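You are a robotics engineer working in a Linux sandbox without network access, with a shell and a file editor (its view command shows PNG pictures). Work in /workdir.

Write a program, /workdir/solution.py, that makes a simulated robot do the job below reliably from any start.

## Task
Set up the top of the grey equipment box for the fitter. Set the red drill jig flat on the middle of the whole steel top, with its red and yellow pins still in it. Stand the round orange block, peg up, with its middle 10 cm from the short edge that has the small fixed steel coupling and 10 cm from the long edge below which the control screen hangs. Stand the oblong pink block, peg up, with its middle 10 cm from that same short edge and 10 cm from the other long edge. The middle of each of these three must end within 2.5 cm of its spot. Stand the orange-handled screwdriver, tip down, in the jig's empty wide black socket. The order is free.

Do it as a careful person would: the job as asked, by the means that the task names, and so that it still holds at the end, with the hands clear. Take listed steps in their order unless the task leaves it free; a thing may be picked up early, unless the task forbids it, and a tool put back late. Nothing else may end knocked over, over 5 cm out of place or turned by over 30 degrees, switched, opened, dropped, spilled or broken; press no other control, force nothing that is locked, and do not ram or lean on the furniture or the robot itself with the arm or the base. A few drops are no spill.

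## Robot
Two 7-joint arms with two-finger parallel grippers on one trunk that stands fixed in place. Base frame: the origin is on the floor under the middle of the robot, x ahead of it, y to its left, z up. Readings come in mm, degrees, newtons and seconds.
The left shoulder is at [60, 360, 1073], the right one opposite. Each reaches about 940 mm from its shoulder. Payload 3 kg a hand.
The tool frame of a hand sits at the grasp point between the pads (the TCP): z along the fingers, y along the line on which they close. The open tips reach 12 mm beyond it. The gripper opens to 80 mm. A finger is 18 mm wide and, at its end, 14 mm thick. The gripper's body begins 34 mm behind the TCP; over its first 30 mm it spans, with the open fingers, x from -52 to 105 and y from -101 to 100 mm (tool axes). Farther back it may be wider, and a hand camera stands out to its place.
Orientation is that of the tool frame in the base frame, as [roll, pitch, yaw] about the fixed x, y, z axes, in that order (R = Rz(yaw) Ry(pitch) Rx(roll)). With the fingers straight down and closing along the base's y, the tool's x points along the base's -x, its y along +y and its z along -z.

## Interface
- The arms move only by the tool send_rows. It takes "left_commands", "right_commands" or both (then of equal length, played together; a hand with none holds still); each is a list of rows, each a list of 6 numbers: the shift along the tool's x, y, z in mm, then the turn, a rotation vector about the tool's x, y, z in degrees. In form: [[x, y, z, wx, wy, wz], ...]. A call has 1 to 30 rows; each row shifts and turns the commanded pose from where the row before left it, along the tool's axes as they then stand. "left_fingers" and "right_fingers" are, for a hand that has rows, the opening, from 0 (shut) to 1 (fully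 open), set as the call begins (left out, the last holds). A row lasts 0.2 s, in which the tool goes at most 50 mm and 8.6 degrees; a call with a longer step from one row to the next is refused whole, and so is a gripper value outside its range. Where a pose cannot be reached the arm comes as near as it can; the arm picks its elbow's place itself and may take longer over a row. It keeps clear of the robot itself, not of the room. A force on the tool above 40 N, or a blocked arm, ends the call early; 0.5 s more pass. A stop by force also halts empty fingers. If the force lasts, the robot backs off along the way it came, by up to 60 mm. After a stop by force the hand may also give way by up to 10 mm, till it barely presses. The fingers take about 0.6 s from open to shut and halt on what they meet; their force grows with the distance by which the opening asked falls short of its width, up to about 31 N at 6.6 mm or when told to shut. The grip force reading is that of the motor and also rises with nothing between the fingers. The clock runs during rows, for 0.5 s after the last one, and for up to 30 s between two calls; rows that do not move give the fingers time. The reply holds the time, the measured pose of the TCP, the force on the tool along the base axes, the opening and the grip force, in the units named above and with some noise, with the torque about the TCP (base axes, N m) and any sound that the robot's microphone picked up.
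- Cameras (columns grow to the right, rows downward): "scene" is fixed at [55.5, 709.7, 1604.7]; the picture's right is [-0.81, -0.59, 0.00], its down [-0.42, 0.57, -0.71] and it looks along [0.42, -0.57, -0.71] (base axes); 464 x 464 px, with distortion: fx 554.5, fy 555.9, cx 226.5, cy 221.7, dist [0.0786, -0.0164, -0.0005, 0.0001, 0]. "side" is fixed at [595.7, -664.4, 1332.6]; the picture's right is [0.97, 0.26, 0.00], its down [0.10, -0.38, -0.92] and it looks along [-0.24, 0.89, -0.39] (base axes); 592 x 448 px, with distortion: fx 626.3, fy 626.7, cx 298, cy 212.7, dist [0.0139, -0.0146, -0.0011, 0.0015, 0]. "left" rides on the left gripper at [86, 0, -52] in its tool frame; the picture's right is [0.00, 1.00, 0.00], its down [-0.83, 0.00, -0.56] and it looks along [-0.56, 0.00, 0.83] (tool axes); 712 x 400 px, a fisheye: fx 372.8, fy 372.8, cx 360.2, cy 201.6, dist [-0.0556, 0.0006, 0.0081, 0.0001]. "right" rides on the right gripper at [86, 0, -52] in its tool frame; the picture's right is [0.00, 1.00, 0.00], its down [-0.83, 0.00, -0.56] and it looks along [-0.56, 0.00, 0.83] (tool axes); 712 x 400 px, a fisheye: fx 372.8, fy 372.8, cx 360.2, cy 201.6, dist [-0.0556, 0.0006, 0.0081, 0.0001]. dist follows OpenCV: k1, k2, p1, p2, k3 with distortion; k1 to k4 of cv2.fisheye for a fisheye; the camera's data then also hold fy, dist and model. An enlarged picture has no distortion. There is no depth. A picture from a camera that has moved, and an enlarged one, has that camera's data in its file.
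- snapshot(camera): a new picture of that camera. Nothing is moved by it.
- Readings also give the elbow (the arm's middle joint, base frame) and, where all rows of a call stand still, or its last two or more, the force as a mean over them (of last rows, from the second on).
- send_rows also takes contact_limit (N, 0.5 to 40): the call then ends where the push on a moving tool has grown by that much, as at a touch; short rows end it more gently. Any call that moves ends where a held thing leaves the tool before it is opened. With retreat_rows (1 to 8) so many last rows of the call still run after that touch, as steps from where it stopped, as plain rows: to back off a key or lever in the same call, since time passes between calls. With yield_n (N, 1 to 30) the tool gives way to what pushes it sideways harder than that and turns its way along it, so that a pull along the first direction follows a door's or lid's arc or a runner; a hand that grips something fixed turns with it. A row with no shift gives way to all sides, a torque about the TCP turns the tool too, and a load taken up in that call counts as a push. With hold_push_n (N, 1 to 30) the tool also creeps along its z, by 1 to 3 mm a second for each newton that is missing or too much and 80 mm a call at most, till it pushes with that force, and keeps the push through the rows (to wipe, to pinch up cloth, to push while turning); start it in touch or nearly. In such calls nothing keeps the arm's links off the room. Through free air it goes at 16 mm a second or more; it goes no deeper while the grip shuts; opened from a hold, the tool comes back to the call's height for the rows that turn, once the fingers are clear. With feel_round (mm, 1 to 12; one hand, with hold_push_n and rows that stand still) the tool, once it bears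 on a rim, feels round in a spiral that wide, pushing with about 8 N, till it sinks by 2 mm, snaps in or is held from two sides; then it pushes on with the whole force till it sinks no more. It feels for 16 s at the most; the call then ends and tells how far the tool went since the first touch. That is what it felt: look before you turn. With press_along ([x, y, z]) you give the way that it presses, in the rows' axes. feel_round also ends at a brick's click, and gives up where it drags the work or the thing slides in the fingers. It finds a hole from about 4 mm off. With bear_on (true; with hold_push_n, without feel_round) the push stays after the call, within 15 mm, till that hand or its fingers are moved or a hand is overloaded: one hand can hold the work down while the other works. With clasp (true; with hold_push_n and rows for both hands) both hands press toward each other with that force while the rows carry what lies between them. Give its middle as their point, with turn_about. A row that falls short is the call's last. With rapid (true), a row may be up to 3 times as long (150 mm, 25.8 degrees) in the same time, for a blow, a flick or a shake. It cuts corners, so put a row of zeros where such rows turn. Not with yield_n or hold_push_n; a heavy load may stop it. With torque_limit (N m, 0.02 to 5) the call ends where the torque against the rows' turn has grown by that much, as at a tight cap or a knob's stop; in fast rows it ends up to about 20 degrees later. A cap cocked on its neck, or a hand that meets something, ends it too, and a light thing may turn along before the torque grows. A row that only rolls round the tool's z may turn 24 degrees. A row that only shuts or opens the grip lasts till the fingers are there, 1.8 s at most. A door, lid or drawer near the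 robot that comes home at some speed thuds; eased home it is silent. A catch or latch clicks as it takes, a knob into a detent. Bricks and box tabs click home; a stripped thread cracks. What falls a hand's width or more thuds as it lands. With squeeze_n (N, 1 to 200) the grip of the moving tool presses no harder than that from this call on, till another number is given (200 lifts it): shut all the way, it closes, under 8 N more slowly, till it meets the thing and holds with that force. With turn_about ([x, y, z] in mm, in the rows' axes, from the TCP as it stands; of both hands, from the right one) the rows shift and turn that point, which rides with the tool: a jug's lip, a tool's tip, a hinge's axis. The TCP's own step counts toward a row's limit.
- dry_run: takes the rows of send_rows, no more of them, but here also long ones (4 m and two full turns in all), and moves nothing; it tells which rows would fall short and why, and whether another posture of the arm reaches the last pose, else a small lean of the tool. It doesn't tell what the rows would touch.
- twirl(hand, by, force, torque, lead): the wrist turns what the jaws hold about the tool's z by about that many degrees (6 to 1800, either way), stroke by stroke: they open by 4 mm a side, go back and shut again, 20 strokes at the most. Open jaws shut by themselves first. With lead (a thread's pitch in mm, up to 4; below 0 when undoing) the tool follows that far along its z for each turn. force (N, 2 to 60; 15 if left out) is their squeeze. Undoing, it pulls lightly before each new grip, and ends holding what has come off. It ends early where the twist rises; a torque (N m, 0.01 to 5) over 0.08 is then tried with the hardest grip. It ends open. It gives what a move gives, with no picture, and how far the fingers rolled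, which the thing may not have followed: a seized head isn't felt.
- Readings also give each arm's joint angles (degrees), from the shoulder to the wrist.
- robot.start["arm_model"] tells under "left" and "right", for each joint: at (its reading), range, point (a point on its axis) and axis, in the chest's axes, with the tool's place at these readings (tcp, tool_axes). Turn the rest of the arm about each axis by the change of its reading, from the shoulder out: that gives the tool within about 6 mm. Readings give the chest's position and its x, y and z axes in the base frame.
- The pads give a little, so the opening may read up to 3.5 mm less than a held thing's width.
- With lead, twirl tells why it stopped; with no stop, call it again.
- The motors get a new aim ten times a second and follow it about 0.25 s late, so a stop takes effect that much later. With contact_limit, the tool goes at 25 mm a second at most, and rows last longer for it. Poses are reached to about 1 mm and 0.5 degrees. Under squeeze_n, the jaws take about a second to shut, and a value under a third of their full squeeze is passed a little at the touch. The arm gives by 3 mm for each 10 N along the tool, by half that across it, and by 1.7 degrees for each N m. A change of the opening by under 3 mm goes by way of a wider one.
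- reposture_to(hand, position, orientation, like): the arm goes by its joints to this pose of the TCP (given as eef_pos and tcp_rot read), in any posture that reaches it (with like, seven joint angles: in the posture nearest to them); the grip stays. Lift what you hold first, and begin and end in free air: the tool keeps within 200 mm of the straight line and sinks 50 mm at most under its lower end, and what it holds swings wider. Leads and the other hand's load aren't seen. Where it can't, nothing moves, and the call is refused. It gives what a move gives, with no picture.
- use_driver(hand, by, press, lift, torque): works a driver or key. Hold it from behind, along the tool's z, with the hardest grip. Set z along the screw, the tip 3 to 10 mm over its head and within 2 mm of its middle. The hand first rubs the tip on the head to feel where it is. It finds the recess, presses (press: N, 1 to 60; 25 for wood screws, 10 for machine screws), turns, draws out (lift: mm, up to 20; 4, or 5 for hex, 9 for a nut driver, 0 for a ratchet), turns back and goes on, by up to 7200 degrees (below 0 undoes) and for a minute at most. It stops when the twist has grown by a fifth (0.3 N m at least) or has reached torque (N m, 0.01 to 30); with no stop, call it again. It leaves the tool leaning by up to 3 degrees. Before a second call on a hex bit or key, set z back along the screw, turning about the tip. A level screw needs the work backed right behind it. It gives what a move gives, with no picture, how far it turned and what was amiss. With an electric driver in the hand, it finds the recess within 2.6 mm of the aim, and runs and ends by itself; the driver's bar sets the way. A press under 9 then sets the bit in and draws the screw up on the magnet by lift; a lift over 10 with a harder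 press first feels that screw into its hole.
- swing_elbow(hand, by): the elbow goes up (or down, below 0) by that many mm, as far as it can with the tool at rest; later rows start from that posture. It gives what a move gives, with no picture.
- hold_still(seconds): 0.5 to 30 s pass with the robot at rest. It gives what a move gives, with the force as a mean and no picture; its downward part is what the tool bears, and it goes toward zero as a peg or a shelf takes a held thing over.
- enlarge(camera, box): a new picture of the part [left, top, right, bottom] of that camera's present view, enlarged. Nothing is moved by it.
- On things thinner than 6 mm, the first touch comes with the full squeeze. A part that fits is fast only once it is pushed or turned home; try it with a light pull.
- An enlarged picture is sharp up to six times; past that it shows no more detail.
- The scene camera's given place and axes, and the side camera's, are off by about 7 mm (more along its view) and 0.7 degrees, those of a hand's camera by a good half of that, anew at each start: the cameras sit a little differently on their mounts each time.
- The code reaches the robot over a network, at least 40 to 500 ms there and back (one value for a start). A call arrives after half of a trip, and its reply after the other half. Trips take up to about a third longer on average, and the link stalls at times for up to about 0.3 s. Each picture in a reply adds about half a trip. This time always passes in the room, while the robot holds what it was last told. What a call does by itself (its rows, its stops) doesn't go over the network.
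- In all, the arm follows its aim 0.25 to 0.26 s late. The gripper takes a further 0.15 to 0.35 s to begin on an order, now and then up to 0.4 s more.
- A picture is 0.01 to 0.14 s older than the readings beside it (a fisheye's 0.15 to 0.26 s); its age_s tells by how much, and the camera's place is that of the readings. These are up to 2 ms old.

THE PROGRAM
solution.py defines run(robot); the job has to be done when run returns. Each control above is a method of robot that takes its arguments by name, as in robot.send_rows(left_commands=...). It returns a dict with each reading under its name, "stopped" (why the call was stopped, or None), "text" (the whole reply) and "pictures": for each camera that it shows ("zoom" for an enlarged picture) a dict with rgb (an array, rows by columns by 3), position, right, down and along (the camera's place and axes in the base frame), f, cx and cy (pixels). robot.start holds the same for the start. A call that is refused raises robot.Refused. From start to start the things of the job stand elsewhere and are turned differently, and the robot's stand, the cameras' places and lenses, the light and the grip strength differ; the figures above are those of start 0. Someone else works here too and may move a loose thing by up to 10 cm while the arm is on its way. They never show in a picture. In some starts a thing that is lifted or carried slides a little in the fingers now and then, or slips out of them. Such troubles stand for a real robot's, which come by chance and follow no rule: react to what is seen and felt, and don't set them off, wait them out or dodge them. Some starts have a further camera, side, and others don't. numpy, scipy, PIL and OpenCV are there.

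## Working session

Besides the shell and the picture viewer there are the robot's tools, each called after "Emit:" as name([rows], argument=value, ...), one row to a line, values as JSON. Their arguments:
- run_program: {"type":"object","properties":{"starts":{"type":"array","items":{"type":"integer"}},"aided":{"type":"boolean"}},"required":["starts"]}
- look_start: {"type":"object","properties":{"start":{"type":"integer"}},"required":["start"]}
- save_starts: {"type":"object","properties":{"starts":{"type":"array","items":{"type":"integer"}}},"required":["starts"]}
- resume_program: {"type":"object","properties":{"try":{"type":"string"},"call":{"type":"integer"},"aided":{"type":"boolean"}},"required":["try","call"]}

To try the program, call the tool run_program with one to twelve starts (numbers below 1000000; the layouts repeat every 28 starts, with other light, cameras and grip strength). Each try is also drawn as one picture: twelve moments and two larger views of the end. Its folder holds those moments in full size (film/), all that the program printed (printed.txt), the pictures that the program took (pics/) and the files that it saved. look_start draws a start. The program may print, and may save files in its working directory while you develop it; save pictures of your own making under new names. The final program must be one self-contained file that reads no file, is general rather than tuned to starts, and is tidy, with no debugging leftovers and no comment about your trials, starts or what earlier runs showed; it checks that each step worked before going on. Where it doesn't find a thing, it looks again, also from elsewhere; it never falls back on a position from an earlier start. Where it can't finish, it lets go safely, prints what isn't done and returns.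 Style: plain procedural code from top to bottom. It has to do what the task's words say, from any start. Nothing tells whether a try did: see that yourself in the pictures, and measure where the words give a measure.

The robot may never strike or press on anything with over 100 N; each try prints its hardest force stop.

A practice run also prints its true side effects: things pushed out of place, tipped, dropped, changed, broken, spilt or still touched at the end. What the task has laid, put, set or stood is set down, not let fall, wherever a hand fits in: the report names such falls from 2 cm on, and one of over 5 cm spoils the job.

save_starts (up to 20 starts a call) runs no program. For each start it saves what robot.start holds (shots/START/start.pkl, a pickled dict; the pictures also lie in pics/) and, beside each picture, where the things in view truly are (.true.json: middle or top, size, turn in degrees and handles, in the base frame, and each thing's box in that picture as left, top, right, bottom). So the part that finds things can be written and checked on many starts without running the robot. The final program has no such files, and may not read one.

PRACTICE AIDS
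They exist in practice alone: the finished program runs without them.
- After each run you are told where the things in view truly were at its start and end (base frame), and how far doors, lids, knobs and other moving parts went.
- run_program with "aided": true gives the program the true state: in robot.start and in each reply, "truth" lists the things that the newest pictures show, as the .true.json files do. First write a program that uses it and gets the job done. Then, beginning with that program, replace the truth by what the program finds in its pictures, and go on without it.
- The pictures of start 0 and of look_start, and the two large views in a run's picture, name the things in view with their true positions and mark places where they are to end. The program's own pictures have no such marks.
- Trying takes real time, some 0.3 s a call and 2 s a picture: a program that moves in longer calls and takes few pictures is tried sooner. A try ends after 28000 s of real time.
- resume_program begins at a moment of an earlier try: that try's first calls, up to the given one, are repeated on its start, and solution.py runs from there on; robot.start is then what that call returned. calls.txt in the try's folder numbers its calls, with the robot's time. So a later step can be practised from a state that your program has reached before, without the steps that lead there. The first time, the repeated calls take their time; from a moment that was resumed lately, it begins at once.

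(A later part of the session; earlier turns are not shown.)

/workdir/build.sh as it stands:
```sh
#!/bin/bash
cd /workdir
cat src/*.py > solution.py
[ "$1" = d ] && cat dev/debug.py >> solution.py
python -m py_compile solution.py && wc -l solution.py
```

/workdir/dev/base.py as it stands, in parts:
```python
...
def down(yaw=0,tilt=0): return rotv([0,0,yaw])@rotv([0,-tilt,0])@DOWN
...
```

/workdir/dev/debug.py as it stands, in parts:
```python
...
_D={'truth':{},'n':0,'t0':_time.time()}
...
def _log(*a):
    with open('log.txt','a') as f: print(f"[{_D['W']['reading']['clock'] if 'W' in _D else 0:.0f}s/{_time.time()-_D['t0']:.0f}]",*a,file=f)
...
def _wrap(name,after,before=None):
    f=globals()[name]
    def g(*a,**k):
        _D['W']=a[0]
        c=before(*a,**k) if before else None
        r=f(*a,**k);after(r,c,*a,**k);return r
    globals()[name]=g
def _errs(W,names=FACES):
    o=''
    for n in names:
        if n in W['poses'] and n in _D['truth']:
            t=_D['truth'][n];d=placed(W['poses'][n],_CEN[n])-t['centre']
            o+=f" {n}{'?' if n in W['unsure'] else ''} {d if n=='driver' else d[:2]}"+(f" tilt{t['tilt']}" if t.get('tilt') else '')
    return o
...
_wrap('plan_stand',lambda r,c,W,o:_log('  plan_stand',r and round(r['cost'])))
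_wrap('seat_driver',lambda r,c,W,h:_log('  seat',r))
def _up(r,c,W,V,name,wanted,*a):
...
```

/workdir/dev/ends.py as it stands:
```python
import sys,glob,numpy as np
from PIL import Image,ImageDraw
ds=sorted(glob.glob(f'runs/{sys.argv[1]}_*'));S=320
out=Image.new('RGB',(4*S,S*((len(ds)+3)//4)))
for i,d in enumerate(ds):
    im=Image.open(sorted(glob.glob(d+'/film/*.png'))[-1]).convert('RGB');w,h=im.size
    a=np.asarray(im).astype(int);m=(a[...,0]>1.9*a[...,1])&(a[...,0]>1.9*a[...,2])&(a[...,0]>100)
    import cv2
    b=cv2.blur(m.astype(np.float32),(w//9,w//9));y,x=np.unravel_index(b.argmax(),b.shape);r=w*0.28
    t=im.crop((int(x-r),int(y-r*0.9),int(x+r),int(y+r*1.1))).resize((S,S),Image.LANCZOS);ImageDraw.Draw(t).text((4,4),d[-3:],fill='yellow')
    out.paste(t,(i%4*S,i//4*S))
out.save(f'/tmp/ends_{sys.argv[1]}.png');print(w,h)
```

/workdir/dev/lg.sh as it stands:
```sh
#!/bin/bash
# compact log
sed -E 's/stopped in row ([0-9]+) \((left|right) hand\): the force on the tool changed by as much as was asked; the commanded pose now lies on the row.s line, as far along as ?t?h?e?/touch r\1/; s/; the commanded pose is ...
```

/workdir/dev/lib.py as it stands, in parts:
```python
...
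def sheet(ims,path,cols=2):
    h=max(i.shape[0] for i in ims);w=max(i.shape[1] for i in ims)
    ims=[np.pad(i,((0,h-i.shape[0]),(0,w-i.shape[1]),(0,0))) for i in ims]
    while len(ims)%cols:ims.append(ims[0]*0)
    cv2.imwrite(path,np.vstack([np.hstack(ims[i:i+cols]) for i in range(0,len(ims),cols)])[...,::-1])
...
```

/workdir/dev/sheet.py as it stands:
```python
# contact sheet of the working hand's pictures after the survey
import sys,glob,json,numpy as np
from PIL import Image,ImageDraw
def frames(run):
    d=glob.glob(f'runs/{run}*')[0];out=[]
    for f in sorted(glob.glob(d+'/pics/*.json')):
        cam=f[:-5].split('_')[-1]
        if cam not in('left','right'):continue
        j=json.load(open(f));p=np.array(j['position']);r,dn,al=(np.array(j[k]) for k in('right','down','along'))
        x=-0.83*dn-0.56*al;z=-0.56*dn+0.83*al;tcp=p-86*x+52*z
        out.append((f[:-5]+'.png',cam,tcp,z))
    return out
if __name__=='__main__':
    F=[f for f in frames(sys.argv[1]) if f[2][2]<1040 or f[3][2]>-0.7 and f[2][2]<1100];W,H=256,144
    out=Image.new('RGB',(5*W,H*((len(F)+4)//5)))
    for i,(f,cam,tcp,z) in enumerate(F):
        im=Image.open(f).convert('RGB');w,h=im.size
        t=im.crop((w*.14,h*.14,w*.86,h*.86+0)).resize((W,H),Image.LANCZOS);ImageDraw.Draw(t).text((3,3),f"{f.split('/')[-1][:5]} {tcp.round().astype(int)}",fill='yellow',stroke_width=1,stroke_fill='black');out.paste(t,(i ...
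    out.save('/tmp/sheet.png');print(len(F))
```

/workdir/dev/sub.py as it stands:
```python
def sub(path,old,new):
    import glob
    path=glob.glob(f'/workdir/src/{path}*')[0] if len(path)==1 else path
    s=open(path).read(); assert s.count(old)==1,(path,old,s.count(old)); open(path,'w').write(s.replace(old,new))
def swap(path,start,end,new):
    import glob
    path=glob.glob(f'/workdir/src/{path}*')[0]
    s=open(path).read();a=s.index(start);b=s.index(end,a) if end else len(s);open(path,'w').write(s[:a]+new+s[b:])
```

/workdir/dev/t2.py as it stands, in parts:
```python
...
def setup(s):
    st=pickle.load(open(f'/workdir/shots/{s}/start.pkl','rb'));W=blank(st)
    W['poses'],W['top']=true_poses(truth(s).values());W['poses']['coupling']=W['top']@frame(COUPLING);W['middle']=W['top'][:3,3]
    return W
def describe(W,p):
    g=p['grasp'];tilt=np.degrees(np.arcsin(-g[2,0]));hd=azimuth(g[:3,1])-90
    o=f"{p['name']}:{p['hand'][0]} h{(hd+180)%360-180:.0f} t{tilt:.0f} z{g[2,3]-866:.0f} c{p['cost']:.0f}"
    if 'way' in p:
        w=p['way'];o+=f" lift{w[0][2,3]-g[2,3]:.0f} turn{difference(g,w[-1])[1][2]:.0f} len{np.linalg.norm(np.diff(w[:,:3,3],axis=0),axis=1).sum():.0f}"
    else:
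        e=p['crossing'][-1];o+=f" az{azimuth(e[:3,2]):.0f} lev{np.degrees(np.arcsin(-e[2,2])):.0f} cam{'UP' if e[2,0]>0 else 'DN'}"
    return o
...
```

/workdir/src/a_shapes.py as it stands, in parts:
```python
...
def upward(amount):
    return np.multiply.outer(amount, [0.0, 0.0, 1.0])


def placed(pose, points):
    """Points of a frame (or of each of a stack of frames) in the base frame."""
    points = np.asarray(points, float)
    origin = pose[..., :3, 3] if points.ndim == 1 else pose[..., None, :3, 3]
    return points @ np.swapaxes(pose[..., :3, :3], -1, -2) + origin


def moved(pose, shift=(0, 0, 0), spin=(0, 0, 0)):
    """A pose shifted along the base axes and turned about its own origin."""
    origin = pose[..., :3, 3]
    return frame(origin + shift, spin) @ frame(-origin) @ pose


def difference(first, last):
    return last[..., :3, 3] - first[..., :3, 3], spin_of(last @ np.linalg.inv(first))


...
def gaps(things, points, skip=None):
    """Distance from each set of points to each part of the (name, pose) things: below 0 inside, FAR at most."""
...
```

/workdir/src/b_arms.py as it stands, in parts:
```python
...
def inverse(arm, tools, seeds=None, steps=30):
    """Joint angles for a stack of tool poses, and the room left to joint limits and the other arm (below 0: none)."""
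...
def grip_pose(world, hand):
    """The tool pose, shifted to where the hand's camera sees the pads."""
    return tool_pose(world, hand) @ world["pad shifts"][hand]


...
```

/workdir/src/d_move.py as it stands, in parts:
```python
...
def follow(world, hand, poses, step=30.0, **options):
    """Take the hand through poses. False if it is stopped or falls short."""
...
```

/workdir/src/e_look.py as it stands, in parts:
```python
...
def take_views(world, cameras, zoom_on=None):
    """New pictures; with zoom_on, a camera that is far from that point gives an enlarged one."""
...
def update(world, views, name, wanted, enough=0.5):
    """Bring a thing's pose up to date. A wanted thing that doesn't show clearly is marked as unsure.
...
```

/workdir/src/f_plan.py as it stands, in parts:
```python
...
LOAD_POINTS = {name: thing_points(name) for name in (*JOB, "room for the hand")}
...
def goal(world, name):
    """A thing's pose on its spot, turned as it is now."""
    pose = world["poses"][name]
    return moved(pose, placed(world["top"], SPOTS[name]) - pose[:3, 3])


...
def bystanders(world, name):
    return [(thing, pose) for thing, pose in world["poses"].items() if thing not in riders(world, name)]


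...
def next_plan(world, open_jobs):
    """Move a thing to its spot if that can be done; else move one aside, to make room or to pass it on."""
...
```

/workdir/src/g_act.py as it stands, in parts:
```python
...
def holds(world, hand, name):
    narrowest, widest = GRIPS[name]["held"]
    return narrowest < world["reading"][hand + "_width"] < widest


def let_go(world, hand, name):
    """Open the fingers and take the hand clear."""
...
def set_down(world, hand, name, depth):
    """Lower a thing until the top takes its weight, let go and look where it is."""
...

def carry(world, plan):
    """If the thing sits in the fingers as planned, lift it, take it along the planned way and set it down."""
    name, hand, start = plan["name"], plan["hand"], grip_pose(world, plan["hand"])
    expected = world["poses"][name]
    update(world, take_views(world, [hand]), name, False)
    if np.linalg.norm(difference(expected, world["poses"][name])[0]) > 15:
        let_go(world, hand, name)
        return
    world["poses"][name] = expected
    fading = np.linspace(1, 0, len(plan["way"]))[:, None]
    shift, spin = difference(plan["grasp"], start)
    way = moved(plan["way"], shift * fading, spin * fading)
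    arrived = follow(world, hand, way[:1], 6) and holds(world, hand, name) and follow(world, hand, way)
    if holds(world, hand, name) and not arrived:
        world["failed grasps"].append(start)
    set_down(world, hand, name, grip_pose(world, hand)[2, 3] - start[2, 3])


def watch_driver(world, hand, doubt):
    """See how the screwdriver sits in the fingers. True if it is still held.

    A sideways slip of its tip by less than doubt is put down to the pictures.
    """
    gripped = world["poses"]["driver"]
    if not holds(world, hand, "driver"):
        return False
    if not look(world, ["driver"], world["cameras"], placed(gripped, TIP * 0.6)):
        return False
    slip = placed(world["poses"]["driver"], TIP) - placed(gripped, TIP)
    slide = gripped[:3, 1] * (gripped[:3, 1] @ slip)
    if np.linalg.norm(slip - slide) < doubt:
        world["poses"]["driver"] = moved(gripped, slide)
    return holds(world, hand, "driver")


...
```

```bash
cd /workdir && cat > /tmp/m.py <<'EOF'
import numpy as np,sys
sys.path.insert(0,'/workdir/dev')
from sheet import frames
R={239:((554,120),(553,173),(432,-73),(679,-74)),240:((604,176),(604,228),(479,-14),(728,-17)),
241:((604,-117),(605,-63),(480,-308),(730,-306)),242:((689,40),(688,94),(571,-153),(812,-152)),
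243:((604,187),(604,242),(479,-4),(730,-4)),244:((711,40),(710,89),(583,-155),(836,-152)),
245:((504,-127),(505,-74),(378,-319),(631,-322)),246:((584,40),(583,90),(461,-153),(706,-154)),
247:((752,40),(753,94),(625,-150),(879,-151)),248:((554,266),(553,318),(429,75),(678,72)),
265:((554,86),(553,135),(428,-108),(680,-109)),263:((478,40),(478,91),(351,-151),(604,-152))}
for s,(t,j,r,o) in R.items():
    g=np.array(t)+np.array([(0,50),(-125,-194),(125,-194)])
    F=[f for f in frames(f'021_start{s}') if f[2][2]<1060 or f[3][2]>-0.7 and f[2][2]<1100]
    print(s,np.linalg.norm(g-[j,r,o],axis=1).round(1),' '.join(f"{c[0]}{'G' if p[2]<935 else 'U' if z[2]>-.7 else ''}{p[0]-t[0]:.0f},{p[1]-t[1]-50:.0f}"+(f",{p[2]:.0f}" if z[2]>-.7 else '') for f,c,p,z in F))
EOF
python /tmp/m.py; python dev/ends.py 021
```

```text
239 [3.2 3.2 0. ] r118,-19 r140,-45 l81,58 l-174,271 lG-176,271 l-124,-242 l108,51 lG107,51 l16,4 l88,39 lG90,39 l-2,-0 l165,274 lG164,275 l125,-241 r-152,-23 l-152,-26 l-119,38 lG-120,37 l-121,39 r-5,3 rG-2,1 r40,1 r-112,38 rG-110,37 r-151,16 l42,1 lG41,2 l-0,4 l-153,14 lG-153,17 lU-148,22,1035 lU2,76,1036 lU3,76,984 lU6,76,984
240 [2.  4.  1.4] r49,-30 r89,-46 l81,57 l-177,273 lG-176,272 l-126,-239 l108,50 lG109,50 l-1,2 l165,275 lG165,276 l124,-242 l-152,-23 lG-152,-21 lU-152,-18,1033 lU-3,74,1033 lU-2,74,980
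241 [4.1 3.2 5.1] r82,35 l81,62 r-174,269 rG-174,269 r-123,-242 l105,49 lG107,48 l-4,3 l164,276 lG165,275 l146,56 r145,57 rG146,55 r126,-239 l-153,-25 lG-153,-25 lU-154,-22,1040 lU-4,72,1037 lU-2,70,984
242 [4.1 7.1 2.8] r15,57 r42,63 l86,64 l-175,270 lG-175,271 l-125,-240 l106,49 lG108,49 l-3,4 l164,275 lG164,275 l46,-166 r46,-170 rG50,-170 r127,-243 l-153,-23 lG-151,-23 lU-152,-18,1036 lU-2,74,1035
243 [5.  3.  3.2] l89,56 l-177,269 lG-176,268 l-126,-242 l105,49 lG107,49 l-3,4 l163,274 lG164,275 l125,-241 l-152,-24 lG-152,-25 l-153,-24 l-156,-29 lG-156,-28 lU-153,-25,1036 lU1,75,1036
244 [1.4 3.2 2. ] r13,54 r76,-42 l90,59 l-172,269 lG-172,270 l-126,-245 l111,52 lG111,52 l2,2 l167,275 lG166,276 l-35,-165 l-60,-5 l-60,-4 lG-59,-4 l0,0 r-37,-164 r10,-199 rG10,-199 r124,-242 l-161,-21 lG-161,-20 lU-160,-16,1036 lU20,68,1033
245 [3.2 2.2 2.2] r88,40 l88,67 r-172,269 rG-173,271 r-125,-242 l110,48 lG110,48 l-1,-1 r173,275 rG173,275 r135,-246 l-149,-24 lG-151,-28 lU-151,-25,1040 lU2,69,1035
246 [1.  2.2 3. ] l86,59 r-172,272 rG-176,270 r-125,-243 l110,50 lG113,50 l0,-0 l168,275 lG167,276 l123,-244 l-150,-22 lG-149,-22 l-147,-20 l-158,-26 lG-157,-26 lU-152,-20,1036 lU6,69,1029
247 [4.1 4.5 3.6] r9,27 r45,-31 l42,-30 l-172,268 lG-171,269 l-124,-241 l110,52 lG111,51 l1,5 l165,274 lG164,272 l-56,-146 r-50,-145 rG-50,-143 r133,-240 l-148,-25 lG-148,-24 l-149,-22 l-147,-26 lG-147,-23 lU-148,-19,1033 lU5,70,1034
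248 [2.2 3.  1. ] l83,52 l-177,269 lG-176,269 l-126,-241 l107,50 lG109,49 l-3,-0 l164,275 lG165,274 l124,-244 l-153,-25 lG-152,-24 lU-149,-19,1037 lU0,70,1035
265 [1.4 1.  1.4] r136,-10 r131,-11 l84,60 l-172,270 lG-174,269 l-126,-245 l110,48 lG110,47 l1,-4 l166,273 lG164,274 l125,-247 r-152,-24 rG-149,-24 rU-152,-26,1036 rU-5,62,1034
263 [1.  3.6 2.2] r94,33 l87,62 r-174,269 rG-174,267 r-126,-242 l109,50 lG108,50 l-3,1 l165,274 lG164,276 l124,-242 r-149,-23 rG-148,-24 rU-156,-25,1033 rU-7,69,1034 rU-7,69,982 rU-3,69,982
640 400
```

View /tmp/ends_021.png

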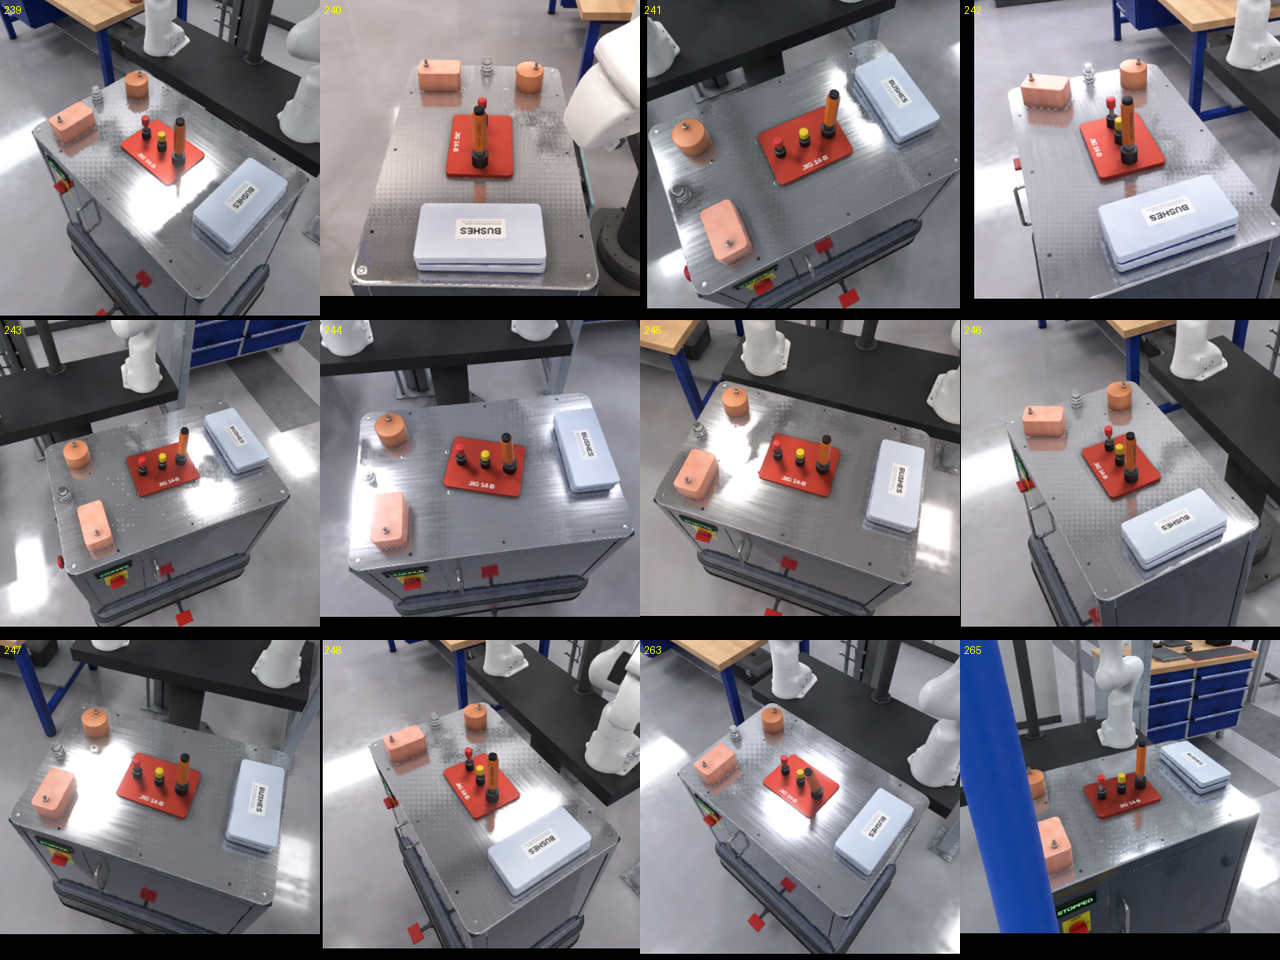

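```bash
cd /workdir && python - <<'EOF'
import sys,glob;sys.path.insert(0,'dev')
from sheet import *
F=frames('021_start244');idx=[i for i,f in enumerate(F) if f[2][2]<1060]
sel=idx[6:19]
W,H=320,180;tiles=[]
for i in sel:
    f,c,t,z=F[i];tiles.append((f,f"{f.split('/')[-1][:5]} {t.round().astype(int)}"))
film=sorted(glob.glob('runs/021_start244/film/*.png'))
tiles=[(f,f.split('/')[-1]) for f in film[4:10]]+[tiles[k] for k in (2,3,5,6,9,10)]
out=Image.new('RGB',(4*W,3*H+40))
for i,(f,l) in enumerate(tiles):
    im=Image.open(f).convert('RGB')
    if 'film' in f:w,h=im.size;im=im.crop((w*.18,h*.25,w*.82,h*.85))
    im=im.resize((W,H+12),Image.LANCZOS);ImageDraw.Draw(im).text((3,3),l,fill='yellow',stroke_width=1,stroke_fill='black');out.paste(im,(i%4*W,i//4*(H+13)))
out.save('/tmp/sheet.png')
EOF
awk '$4=="snapshot"{printf "%s:%s ",$1,$2}' runs/021_start244/calls.txt | cut -c1-700
```

```text
4:8.6 5:9.1 6:9.5 7:9.9 10:26.0 13:29.9 16:33.8 19:37.7 23:46.6 26:52.0 29:57.0 32:62.2 36:98.5 37:98.9 48:113.4 57:130.5 58:130.9 63:139.7 64:140.1 75:155.5 82:165.3 83:165.7 88:174.7 89:175.0 100:189.8 109:206.7 110:207.1 115:218.5 116:218.9 119:223.6 120:224.0 131:239.3 139:251.5 140:251.9 146:263.7 147:264.1 150:268.5 151:268.9 157:279.2 165:290.5 166:290.9 172:308.0 173:308.4 182:322.5 184:323.3 186:324.1 187:324.5 191:333.0 193:333.8 195:334.6 196:335.0 200:342.1 202:342.9 204:343.7 205:344.1 221:369.8 222:370.2 223:370.6 224:371.0 226:373.0 227:373.4 
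```

View /tmp/sheet.png

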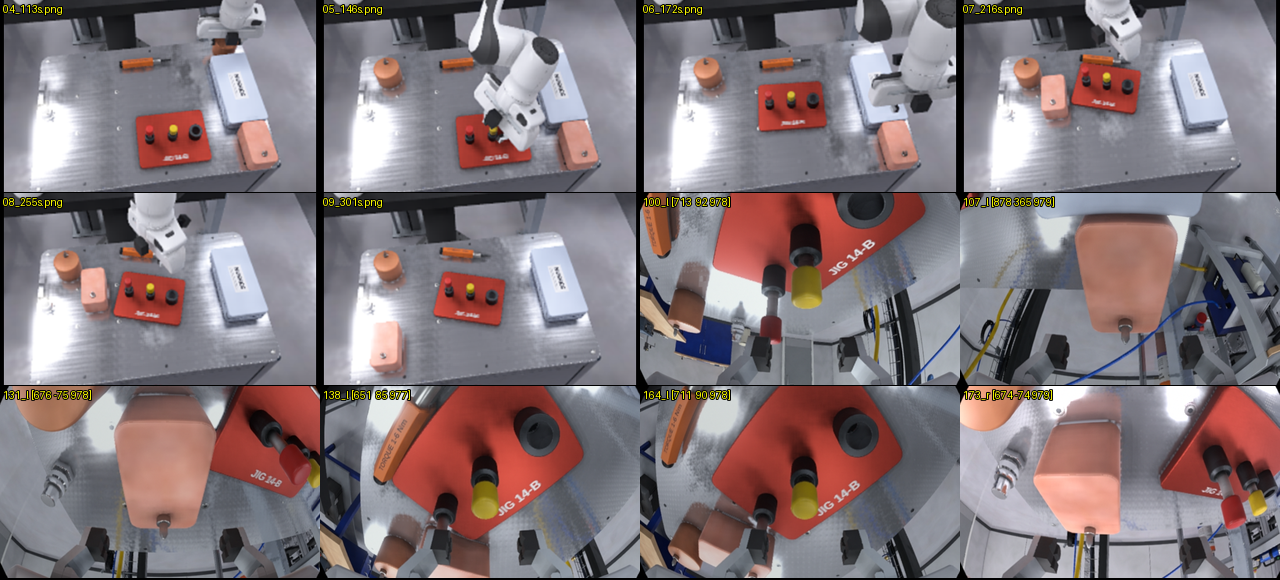

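```bash
cd /workdir && awk '$1>=99 && $1<=109' runs/021_start244/calls.txt | tr '\n' ';'; cat > solution.py <<'EOF'
def run(robot):
    s = robot.start
    print({k: s[k] for k in ("clock", "left_eef_pos", "left_tcp_rot", "left_width", "left_ft_force", "left_joint angles", "stopped")})
    print(s["text"][:500])
    r = robot.snapshot(camera="left"); r2 = robot.snapshot(camera="scene")
    for t in r2.get("truth", []):
        if t["name"] in ("drill jig", "oblong locating nest", "torque driver"): print(t["name"], t["centre"], t.get("yaw"), t.get("tilt"))
EOF
export OMP_NUM_THREADS=1; cat > dev/t15.py <<'EOF'
exec(open('dev/t2.py').read().split("if __name__")[0])
W=setup(20)
for n in('round','jig'):W['poses'][n]=goal(W,n)
p=next_plan(W,['oblong','driver']);print();print(describe(W,p))
w=p['way'];q=p['joints'];o=''
for i,x in enumerate(w):
    q,room=inverse(W['arms'][p['hand']],x[None],q);q=q[0]
    g=gaps([('jig',W['poses']['jig'])],placed(x@np.linalg.inv(p['grasp'])@W['poses']['oblong'],LOAD_POINTS['oblong'])).min()
    if i%3==0:o+=f"({x[0,3]-711:.0f},{x[1,3]-90:.0f} r{room[0]:.0f} el{q[3]:.0f} g{g:.0f}) "
print(len(w),o)
EOF
python dev/t15.py
```

```text
99 189.6 s hold_still;100 189.8 s snapshot;101 191.9 s send_rows;102 198.6 s send_rows;103 200.0 s send_rows;104 201.4 s send_rows;105 202.7 s send_rows;106 204.3 s send_rows;107 205.2 s send_rows;108 206.5 s hold_still;109 206.7 s snapshot;
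oblong:l h1 t10 z48 c47 lift21 turn-0 len549
33 (164,275 r27 el57 g30) (180,227 r13 el43 g30) (170,179 r19 el49 g30) (148,131 r29 el59 g25) (148,83 r23 el53 g19) (116,35 r33 el63 g9) (100,-13 r33 el63 g9) (84,-61 r30 el60 g9) (79,-109 r19 el49 g9) (36,-152 r29 el59 g19) (-12,-157 r46 el76 g23) 
```

Emit:
resume_program(try="021_start244", call=102, aided=true)

```text
start 244: the program ran to its end; ended at 196 s after 2 calls; force stops 0; side effects: block nest is still touched; picture: runs/022_start244/film.png
truly, at the start (base frame, mm): drill jig middle [821.0, 140.0, 887.0], turned 0.0 degrees; equipment box top top [711.0, 40.0, 866.0], turned 0.0 degrees; round locating nest middle [537.0, 360.0, 907.0], turned 0.0 degrees; oblong locating nest middle [876.0, 365.0, 907.0], turned 1.0 degrees; torque driver middle [561.0, 90.0, 879.0], turned 0.0 degrees; jig's bush socket top [821.0, 205.0, 867.0], turned 0.0 degrees; sealed kit pack middle [702.0, 355.0, 906.0], turned 1.0 degrees; sealed kit pack middle [700.0, 355.0, 879.0], turned 0.0 degrees; coupling dust cap middle [707.0, -215.0, 909.0], turned 0.0 degrees; pendant stop button middle [468.0, -30.0, 803.0], slid to 0.0 (shut 0.0, open 5.0); red locating pin middle [821.0, 75.0, 919.0], turned 0.0 degrees; pendant power switch middle [468.0, 150.0, 795.0], turned to 90.0 degrees (shut 0.0, open 90.0); yellow locating pin middle [821.0, 140.0, 911.0], turned 0.0 degrees
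truly, at the end (base frame, mm): drill jig middle [650.0, 86.0, 887.0], turned -16.0 degrees; equipment box top top [711.0, 40.0, 866.0], turned 0.0 degrees; round locating nest middle [585.0, -155.0, 907.0], turned 1.0 degrees; oblong locating nest middle [718.0, -67.0, 907.0], turned 1.0 degrees; torque driver middle [555.0, 91.0, 879.0], turned -13.0 degrees; jig's bush socket top [668.0, 148.0, 867.0], turned -16.0 degrees; red locating pin middle [632.0, 23.0, 919.0], turned -17.0 degrees; coupling dust cap middle [707.0, -215.0, 909.0], turned 0.0 degrees; yellow locating pin middle [650.0, 86.0, 911.0], turned -21.0 degrees; pendant stop button middle [468.0, -30.0, 803.0], slid to 0.0 (shut 0.0, open 5.0); emergency stop button middle [844.0, -277.0, 749.0], slid to 0.0 (shut 0.0, open 6.0); antenna middle [710.0, -267.0, 700.0], turned to 0.0 degrees (shut 0.0, open 180.0); equipment box isolator middle [939.0, -135.0, 690.0], turned to 90.0 degrees (shut 0.0, open 90.0); pendant power switch middle [468.0, 150.0, 795.0], turned to 90.0 degrees (shut 0.0, open 90.0); cordless control pendant middle [465.0, 60.0, 675.0], turned -90.0 degrees; sealed kit pack middle [702.0, 355.0, 906.0], turned 1.0 degrees
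truly, parts that move: pendant stop button slides from 0 (shut) to 5 (open) mm: 0 at the start, 0 to 0 on the way, 0 at the end; pendant power switch turns from 0 (shut) to 90 (open) degrees: 90 at the start, 90 to 90 on the way, 90 at the end; equipment box isolator turns from 0 (shut) to 90 (open) degrees: 90 at the start, 90 to 90 on the way, 90 at the end; antenna turns from 0 (shut) to 180 (open) degrees: 0 at the start, 0 to 0 on the way, 0 at the end; equipment box door turns from 0 (shut) to 110 (open) degrees: 0 at the start, 0 to 0 on the way, 0 at the end; emergency stop button slides from 0 (shut) to 6 (open) mm: 0 at the start, 0 to 0 on the way, 0 at the end
{'clock': 195.4, 'left_eef_pos': [718.7, -67.7, 936.8], 'left_tcp_rot': [-179.8, 10.0, -179.0], 'left_width': 69.1, 'left_ft_force': [3.9, 0.0, 7.7], 'left_joint angles': [34.2, 47.3, -0.3, 69.4, -6.5, 55.1, 38.3], 'stopped': None}
clock: 195.4
left_eef_pos: [718.7, -67.7, 936.8]
left_tcp_rot: [-179.8, 10.0, -179.0]
left_ft_force: [3.9, 0.0, 7.7]
left_torque: [-0.28, 0.11, 0.09]
left_width: 69.1
left_gripper_force: 44.0
left_joint angles: [34.2, 47.3, -0.3, 69.4, -6.5, 55.1, 38.3]
left_elbow: [297.1, 198.0, 1227.5]
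right_eef_pos: [419.7, -399.9, 1266.0]
right_tcp_rot: [-179.9, 25.1, -121.2]
right_ft_force: [0.7, -0.2, 0.1]
right_torque: [0.0, -0.01, 0.0]
right_width: 80.3
right_gripper_force: 0.1
right_joint angles: [-9.7,
drill jig [650.0, 86.0, 887.0] -16.0 0
oblong locating nest [719.0, -67.0, 907.0] 1.0 0
torque driver [555.0, 91.0, 879.0] -13.0 0
```

```bash
cd /workdir && cp /tmp/clean_v2.py solution.py; cp -r src src_bak5; grep -v "^[0-9]* [0-9]* {" /tmp/t2.txt | python -c "
import sys,re
for l in sys.stdin:
    p=l.split(' ',1);steps=re.findall(r'(\w+):(\w) .*?lift(\d+) turn\S+ len\d+ \d+s( ->\[[^]]*\])?',l)
    if any(int(s[2])>9 for s in steps):print(p[0],p[1][:12],' '.join(f'{a}:{b}{c}{d}' for a,b,c,d in steps))
"
```

```text
18 [689.  90.]  round:l9 jig:l9 oblong:l21 ->[  45. -165.] oblong:r9
20 [711.  90.]  round:l9 jig:l9 oblong:l21 ->[ -35. -165.] oblong:r9
23 [752.  90.]  round:l9 jig:l9 oblong:l68 ->[ -55. -145.] oblong:r21
```

```bash
cd /workdir && cat > /tmp/p.py <<'EOF'
exec(open('dev/sub.py').read())
swap('g','def carry(','def watch_driver','''def back_off(world, hand, name, way, lift):
    """Go back along the way to the nearest place where the carried thing can stand clear of the others."""
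    here = grip_pose(world, hand)
    passed = way[np.linalg.norm(difference(here, way)[0], axis=1).argmin()::-1]
    load = placed(passed @ np.linalg.inv(here) @ world["poses"][name], LOAD_POINTS[name]) - upward(lift)
    clear = np.append(gaps(bystanders(world, name), load).min(0) > 8, True)
    follow(world, hand, passed[:clear.argmax() + 1], 10)


def carry(world, plan):
    """If the thing sits in the fingers as planned, lift it, take it along the planned way and set it down.

    A light bump on the way, as when the thing has slid down, ends the carry so that it is gripped anew.
    """
    name, hand, start = plan["name"], plan["hand"], grip_pose(world, plan["hand"])
    expected = world["poses"][name]
    update(world, take_views(world, [hand]), name, False)
    if np.linalg.norm(difference(expected, world["poses"][name])[0]) > 15:
        let_go(world, hand, name)
        return
    world["poses"][name] = expected
    fading = np.linspace(1, 0, len(plan["way"]))[:, None]
    shift, spin = difference(plan["grasp"], start)
    way = moved(plan["way"], shift * fading, spin * fading)
    lifted = follow(world, hand, way[:1], 6) and holds(world, hand, name)
    arrived = lifted and follow(world, hand, way, contact_limit=3)
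    if holds(world, hand, name) and not arrived:
        world["failed grasps"].append(start)
        back_off(world, hand, name, way, way[0, 2, 3] - start[2, 3])
    set_down(world, hand, name, grip_pose(world, hand)[2, 3] - start[2, 3])


''')
s=open('dev/debug.py').read()
if 'back_off' not in s:
    s=s.replace("_wrap('seat_driver'","_wrap('back_off',lambda r,c,W,h,n,*a:_log('  BACK_OFF',n,c,'->',grip_pose(W,h)[:3,3],W['reading'][h+'_width'],_errs(W,[n,'jig']),_D['truth'].get(n,{}).get('centre')),lambda W,h,*a:grip_pose(W,h)[:3,3])\n_wrap('seat_driver'")
    open('dev/debug.py','w').write(s)
EOF
python /tmp/p.py && ./build.sh d; cat dev/an.sh
```

```text
1507 solution.py
#!/bin/bash
# only the unusual lines of the logs of a run
for d in runs/$1*; do echo "== $d $(grep -c PLAN $d/log.txt) plans; $(head -1 $d/log.txt | grep -oE 'height [0-9.]+')"; dev/lg.sh ${d#runs/} 400 | grep -E "False|gave up|NO PLAN|FAILED|left the tool|passed its limit|blocked|sound|None|\?|Traceback|survey False" | sed -E 's/ \| .*//' | cut -c1-${2:-150}; done
```

Emit:
run_program(starts=[244,247,239,141], aided=true)

```text
start 244: the program ran to its end; ended at 433 s after 244 calls; force stops 0; side effects: none; picture: runs/023_start244/film.png
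truly, at the start (base frame, mm): drill jig middle [821.0, 140.0, 887.0], turned 0.0 degrees; equipment box top top [711.0, 40.0, 866.0], turned 0.0 degrees; round locating nest middle [537.0, 360.0, 907.0], turned 0.0 degrees; oblong locating nest middle [876.0, 365.0, 907.0], turned 1.0 degrees; torque driver middle [561.0, 90.0, 879.0], turned 0.0 degrees; jig's bush socket top [821.0, 205.0, 867.0], turned 0.0 degrees; sealed kit pack middle [702.0, 355.0, 906.0], turned 1.0 degrees; sealed kit pack middle [700.0, 355.0, 879.0], turned 0.0 degrees; coupling dust cap middle [707.0, -215.0, 909.0], turned 0.0 degrees; pendant stop button middle [468.0, -30.0, 803.0], slid to 0.0 (shut 0.0, open 5.0); red locating pin middle [821.0, 75.0, 919.0], turned 0.0 degrees; pendant power switch middle [468.0, 150.0, 795.0], turned to 90.0 degrees (shut 0.0, open 90.0); yellow locating pin middle [821.0, 140.0, 911.0], turned 0.0 degrees
truly, at the end (base frame, mm): drill jig middle [710.0, 93.0, 887.0], turned -1.0 degrees; equipment box top top [711.0, 40.0, 866.0], turned 0.0 degrees; round locating nest middle [586.0, -152.0, 907.0], turned 0.0 degrees; oblong locating nest middle [835.0, -151.0, 907.0], turned 0.0 degrees; torque driver middle [711.0, 160.0, 951.0], turned 0.0 degrees; jig's bush socket top [711.0, 158.0, 867.0], turned -1.0 degrees
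truly, parts that move: pendant stop button slides from 0 (shut) to 5 (open) mm: 0 at the start, 0 to 0 on the way, 0 at the end; pendant power switch turns from 0 (shut) to 90 (open) degrees: 90 at the start, 90 to 90 on the way, 90 at the end; equipment box isolator turns from 0 (shut) to 90 (open) degrees: 90 at the start, 90 to 90 on the way, 90 at the end; antenna turns from 0 (shut) to 180 (open) degrees: 0 at the start, 0 to 0 on the way, 0 at the end; emergency stop button slides from 0 (shut) to 6 (open) mm: 0 at the start, 0 to 0 on the way, 0 at the end; equipment box door turns from 0 (shut) to 110 (open) degrees: 0 at the start, 0 to 0 on the way, 0 at the end
Done: all four things are in their places.

start 247: the program ran to its end; ended at 393 s after 216 calls; force stops 0; side effects: none; picture: runs/023_start247/film.png
truly, at the start (base frame, mm): drill jig middle [862.0, 140.0, 887.0], turned 0.0 degrees; equipment box top top [752.0, 40.0, 866.0], turned 0.0 degrees; round locating nest middle [578.0, 360.0, 907.0], turned 0.0 degrees; oblong locating nest middle [917.0, 365.0, 907.0], turned 1.0 degrees; torque driver middle [602.0, 90.0, 879.0], turned 0.0 degrees; jig's bush socket top [862.0, 205.0, 867.0], turned 0.0 degrees; sealed kit pack middle [743.0, 355.0, 906.0], turned 1.0 degrees; sealed kit pack middle [741.0, 355.0, 879.0], turned 0.0 degrees; pendant stop button middle [509.0, -30.0, 803.0], slid to 0.0 (shut 0.0, open 5.0); pendant power switch middle [509.0, 150.0, 795.0], turned to 90.0 degrees (shut 0.0, open 90.0); coupling dust cap middle [748.0, -215.0, 909.0], turned 0.0 degrees; yellow locating pin middle [862.0, 140.0, 911.0], turned 0.0 degrees; red locating pin middle [862.0, 75.0, 919.0], turned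 0.0 degrees
truly, at the end (base frame, mm): drill jig middle [752.0, 96.0, 887.0], turned -1.0 degrees; equipment box top top [752.0, 40.0, 866.0], turned 0.0 degrees; round locating nest middle [626.0, -152.0, 907.0], turned 0.0 degrees; oblong locating nest middle [878.0, -151.0, 907.0], turned 0.0 degrees; torque driver middle [755.0, 161.0, 951.0], turned 3.0 degrees; jig's bush socket top [753.0, 161.0, 867.0], turned -1.0 degrees
truly, parts that move: pendant stop button slides from 0 (shut) to 5 (open) mm: 0 at the start, 0 to 0 on the way, 0 at the end; pendant power switch turns from 0 (shut) to 90 (open) degrees: 90 at the start, 90 to 90 on the way, 90 at the end; equipment box isolator turns from 0 (shut) to 90 (open) degrees: 90 at the start, 90 to 90 on the way, 90 at the end; antenna turns from 0 (shut) to 180 (open) degrees: 0 at the start, 0 to 0 on the way, 0 at the end; emergency stop button slides from 0 (shut) to 6 (open) mm: 0 at the start, 0 to 0 on the way, 0 at the end; equipment box door turns from 0 (shut) to 110 (open) degrees: 0 at the start, 0 to 0 on the way, 0 at the end
Done: all four things are in their places.

start 239: the program ran to its end; ended at 369 s after 235 calls; force stops 0; side effects: none; picture: runs/023_start239/film.png
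truly, at the start (base frame, mm): drill jig middle [664.0, 220.0, 887.0], turned 0.0 degrees; equipment box top top [554.0, 120.0, 866.0], turned 0.0 degrees; round locating nest middle [380.0, 440.0, 907.0], turned 0.0 degrees; oblong locating nest middle [719.0, 445.0, 907.0], turned 1.0 degrees; torque driver middle [404.0, 170.0, 879.0], turned 0.0 degrees; jig's bush socket top [664.0, 285.0, 867.0], turned 0.0 degrees; coupling dust cap middle [550.0, -135.0, 909.0], turned 0.0 degrees; red locating pin middle [664.0, 155.0, 919.0], turned 0.0 degrees; sealed kit pack middle [545.0, 435.0, 906.0], turned 1.0 degrees; sealed kit pack middle [543.0, 435.0, 879.0], turned 0.0 degrees; yellow locating pin middle [664.0, 220.0, 911.0], turned 0.0 degrees; pendant power switch middle [311.0, 230.0, 795.0], turned to 90.0 degrees (shut 0.0, open 90.0); pendant stop button middle [311.0, 50.0, 803.0], slid to 0.0 (shut 0.0, open 5.0)
truly, at the end (base frame, mm): drill jig middle [553.0, 172.0, 887.0], turned -1.0 degrees; equipment box top top [554.0, 120.0, 866.0], turned 0.0 degrees; round locating nest middle [430.0, -74.0, 907.0], turned 0.0 degrees; oblong locating nest middle [680.0, -74.0, 907.0], turned 1.0 degrees; torque driver middle [559.0, 236.0, 951.0], turned 84.0 degrees; jig's bush socket top [554.0, 237.0, 867.0], turned -1.0 degrees; sealed kit pack middle [545.0, 435.0, 906.0], turned 1.0 degrees; sealed kit pack middle [543.0, 435.0, 879.0], turned 0.0 degrees
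truly, parts that move: pendant power switch turns from 0 (shut) to 90 (open) degrees: 90 at the start, 90 to 90 on the way, 90 at the end; pendant stop button slides from 0 (shut) to 5 (open) mm: 0 at the start, 0 to 0 on the way, 0 at the end; equipment box isolator turns from 0 (shut) to 90 (open) degrees: 90 at the start, 90 to 90 on the way, 90 at the end; antenna turns from 0 (shut) to 180 (open) degrees: 0 at the start, 0 to 0 on the way, 0 at the end; emergency stop button slides from 0 (shut) to 6 (open) mm: 0 at the start, 0 to 0 on the way, 0 at the end; blue reset button slides from 0 (shut) to 3 (open) mm: -0 at the start, -0 to -0 on the way, -0 at the end; equipment box door turns from 0 (shut) to 110 (open) degrees: 0 at the start, 0 to 0 on the way, 0 at the end
Done: all four things are in their places.

start 141: the program ran to its end; ended at 281 s after 164 calls; force stops 0; side effects: none; picture: runs/023_start141/film.png
truly, at the start (base frame, mm): drill jig middle [664.0, 393.0, 887.0], turned 0.0 degrees; equipment box top top [554.0, 293.0, 866.0], turned 0.0 degrees; round locating nest middle [380.0, 613.0, 907.0], turned 0.0 degrees; oblong locating nest middle [719.0, 618.0, 907.0], turned 1.0 degrees; torque driver middle [404.0, 343.0, 879.0], turned 0.0 degrees; jig's bush socket top [664.0, 458.0, 867.0], turned 0.0 degrees; coupling dust cap middle [550.0, 38.0, 909.0], turned 0.0 degrees; sealed kit pack middle [545.0, 608.0, 906.0], turned 1.0 degrees; sealed kit pack middle [543.0, 608.0, 879.0], turned 0.0 degrees; yellow locating pin middle [664.0, 393.0, 911.0], turned 0.0 degrees; pendant power switch middle [311.0, 403.0, 795.0], turned to 90.0 degrees (shut 0.0, open 90.0); red locating pin middle [664.0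, 328.0, 919.0], turned 0.0 degrees
truly, at the end (base frame, mm): drill jig middle [554.0, 347.0, 887.0], turned 0.0 degrees; equipment box top top [554.0, 293.0, 866.0], turned 0.0 degrees; round locating nest middle [428.0, 102.0, 907.0], turned 0.0 degrees; oblong locating nest middle [681.0, 102.0, 907.0], turned 1.0 degrees; torque driver middle [550.0, 411.0, 951.0], turned -42.0 degrees; jig's bush socket top [554.0, 412.0, 867.0], turned 0.0 degrees; sealed kit pack middle [545.0, 608.0, 906.0], turned 1.0 degrees; sealed kit pack middle [543.0, 608.0, 879.0], turned 0.0 degrees; yellow locating pin middle [554.0, 347.0, 911.0], turned 0.0 degrees
truly, parts that move: pendant power switch turns from 0 (shut) to 90 (open) degrees: 90 at the start, 90 to 90 on the way, 90 at the end; pendant stop button slides from 0 (shut) to 5 (open) mm: 0 at the start, 0 to 0 on the way, 0 at the end; emergency stop button slides from 0 (shut) to 6 (open) mm: 0 at the start, 0 to 0 on the way, 0 at the end; antenna turns from 0 (shut) to 180 (open) degrees: 0 at the start, 0 to 0 on the way, 0 at the end; equipment box isolator turns from 0 (shut) to 90 (open) degrees: 90 at the start, 90 to 90 on the way, 90 at the end; blue reset button slides from 0 (shut) to 3 (open) mm: -0 at the start, -0 to -0 on the way, -0 at the end; equipment box door turns from 0 (shut) to 110 (open) degrees: 0 at the start, 0 to 0 on the way, 0 at the end
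Done: all four things are in their places.
```

```bash
cd /workdir && for d in runs/023_*; do echo "== $d"; grep -E "PLAN|BACK_OFF|gave up|left the tool|False" $d/log.txt | sed -E 's/  +/ /g; s/ h-?[0-9]+ t-?[0-9]+ at/ /; s/ c[0-9]+ / /; s/stopped in row.*left the tool.*one/LEFT TOOL/; s/\/[0-9]+\]/]/; s/\.[0-9]//g' | cut -c1-150; grep -B2 BACK_OFF $d/log.txt | grep "stop " | sed -E 's/the force on.*as th//; s/ +/ /g' | cut -c1-170; done
```

```text
== runs/023_start141
[50s] PLAN round left [379 612 918] lift9 turn-0 to[428 100]
[130s] PLAN jig left [663 392 910. ] lift9 turn-0 to[553 344]
[165s] PLAN oblong left [719 617 914] lift9 turn0 to[678 100]
[213s] PLAN driver left [403 319 884] az-130 lev27 camDN
== runs/023_start239
[57s] PLAN round left [380 440 920] lift9 turn-0 to[428 -72]
[134s] PLAN jig left [663 220 907] lift9 turn0 to[553 171]
[166s] PLAN jig left [626 207 907] lift9 turn0 to[553 171]
[196s] PLAN oblong left [719 445 912] lift9 turn0 to[678 -72]
[248s] PLAN driver right [403 146 882] az-10 lev27 camUP
[282s] stop send_rows right LEFT TOOL [400 148 934] [-1, 0, 0] [-05, 0, -01] 0
[287s] PLAN driver right [394 143 882] az-7 lev27 camUP
== runs/023_start244
[61s] PLAN round left [537 360 917] lift9 turn0 to[ 586 -152]
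[115s] BACK_OFF round [537 345 926] -> [538 344 926] 74 round [0 0] jig [1. 0] [537, 344, 907]
[121s] PLAN round left [537 344 917] lift9 turn0 to[ 586 -152]
[180s] PLAN jig left [821 141 908] lift9 turn0 to[710 92]
[218s] PLAN oblong left [877 365 913] lift21 turn-0 to[677 -74]
[275s] PLAN oblong right [676 -74 913] lift9 turn0 to[ 835 -152]
[311s] BACK_OFF oblong [ 720 -106 925] -> [ 726 -106 925] 69 oblong [ 6 -0] jig [1 0] [719, -106, 907]
[317s] PLAN oblong right [ 719 -106 913] lift9 turn-0 to[ 835 -152]
[349s] PLAN driver left [561 67 883] az-90 lev20 camDN
[114s/168] stop send_rows left stopped in row 3 (left hand): [537.8 344.7 927.1] [0.2, 0.4, 0.1] [0.02, -0.07, -0.01] 74.8
[310s/382] stop send_rows right stopped in row 6 (right hand): the force on the tool changed by as much as was asked; the commanded pose now lies on the row's line, as fa
== runs/023_start247
[57s] PLAN round left [579. 359 917] lift9 turn0 to[ 627 -151]
[139s] PLAN jig left [862 140 908] lift9 turn-0 to[751 94]
[177s] PLAN oblong left [917 364 917] lift68 turn0 to[697 -55]
[242s] PLAN oblong right [706 -54 913] lift21 turn0 to[ 884 -151. ]
[256s] look 19 ['oblong'] False jig:00/196 oblong:03/160>08/28 round:04/73 driver:06/48 packs:06/60 | jig [ 1 -1] oblong? [ 78 -11] round [ 0 -1] driv
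[256s] pick gave up
[274s] PLAN oblong right [622. -43 921] lift21 turn-0 to[ 876 -151]
[318s] PLAN driver left [603 66 883] az-90 lev20 camDN
```

```bash
cd /workdir && ./build.sh && cp solution.py /tmp/clean_v3.py && grep -c "open(\|pickle\|truth\|debug\|_log" solution.py; awk 'length>120' solution.py | wc -l
```

```text
1426 solution.py
0
0
```

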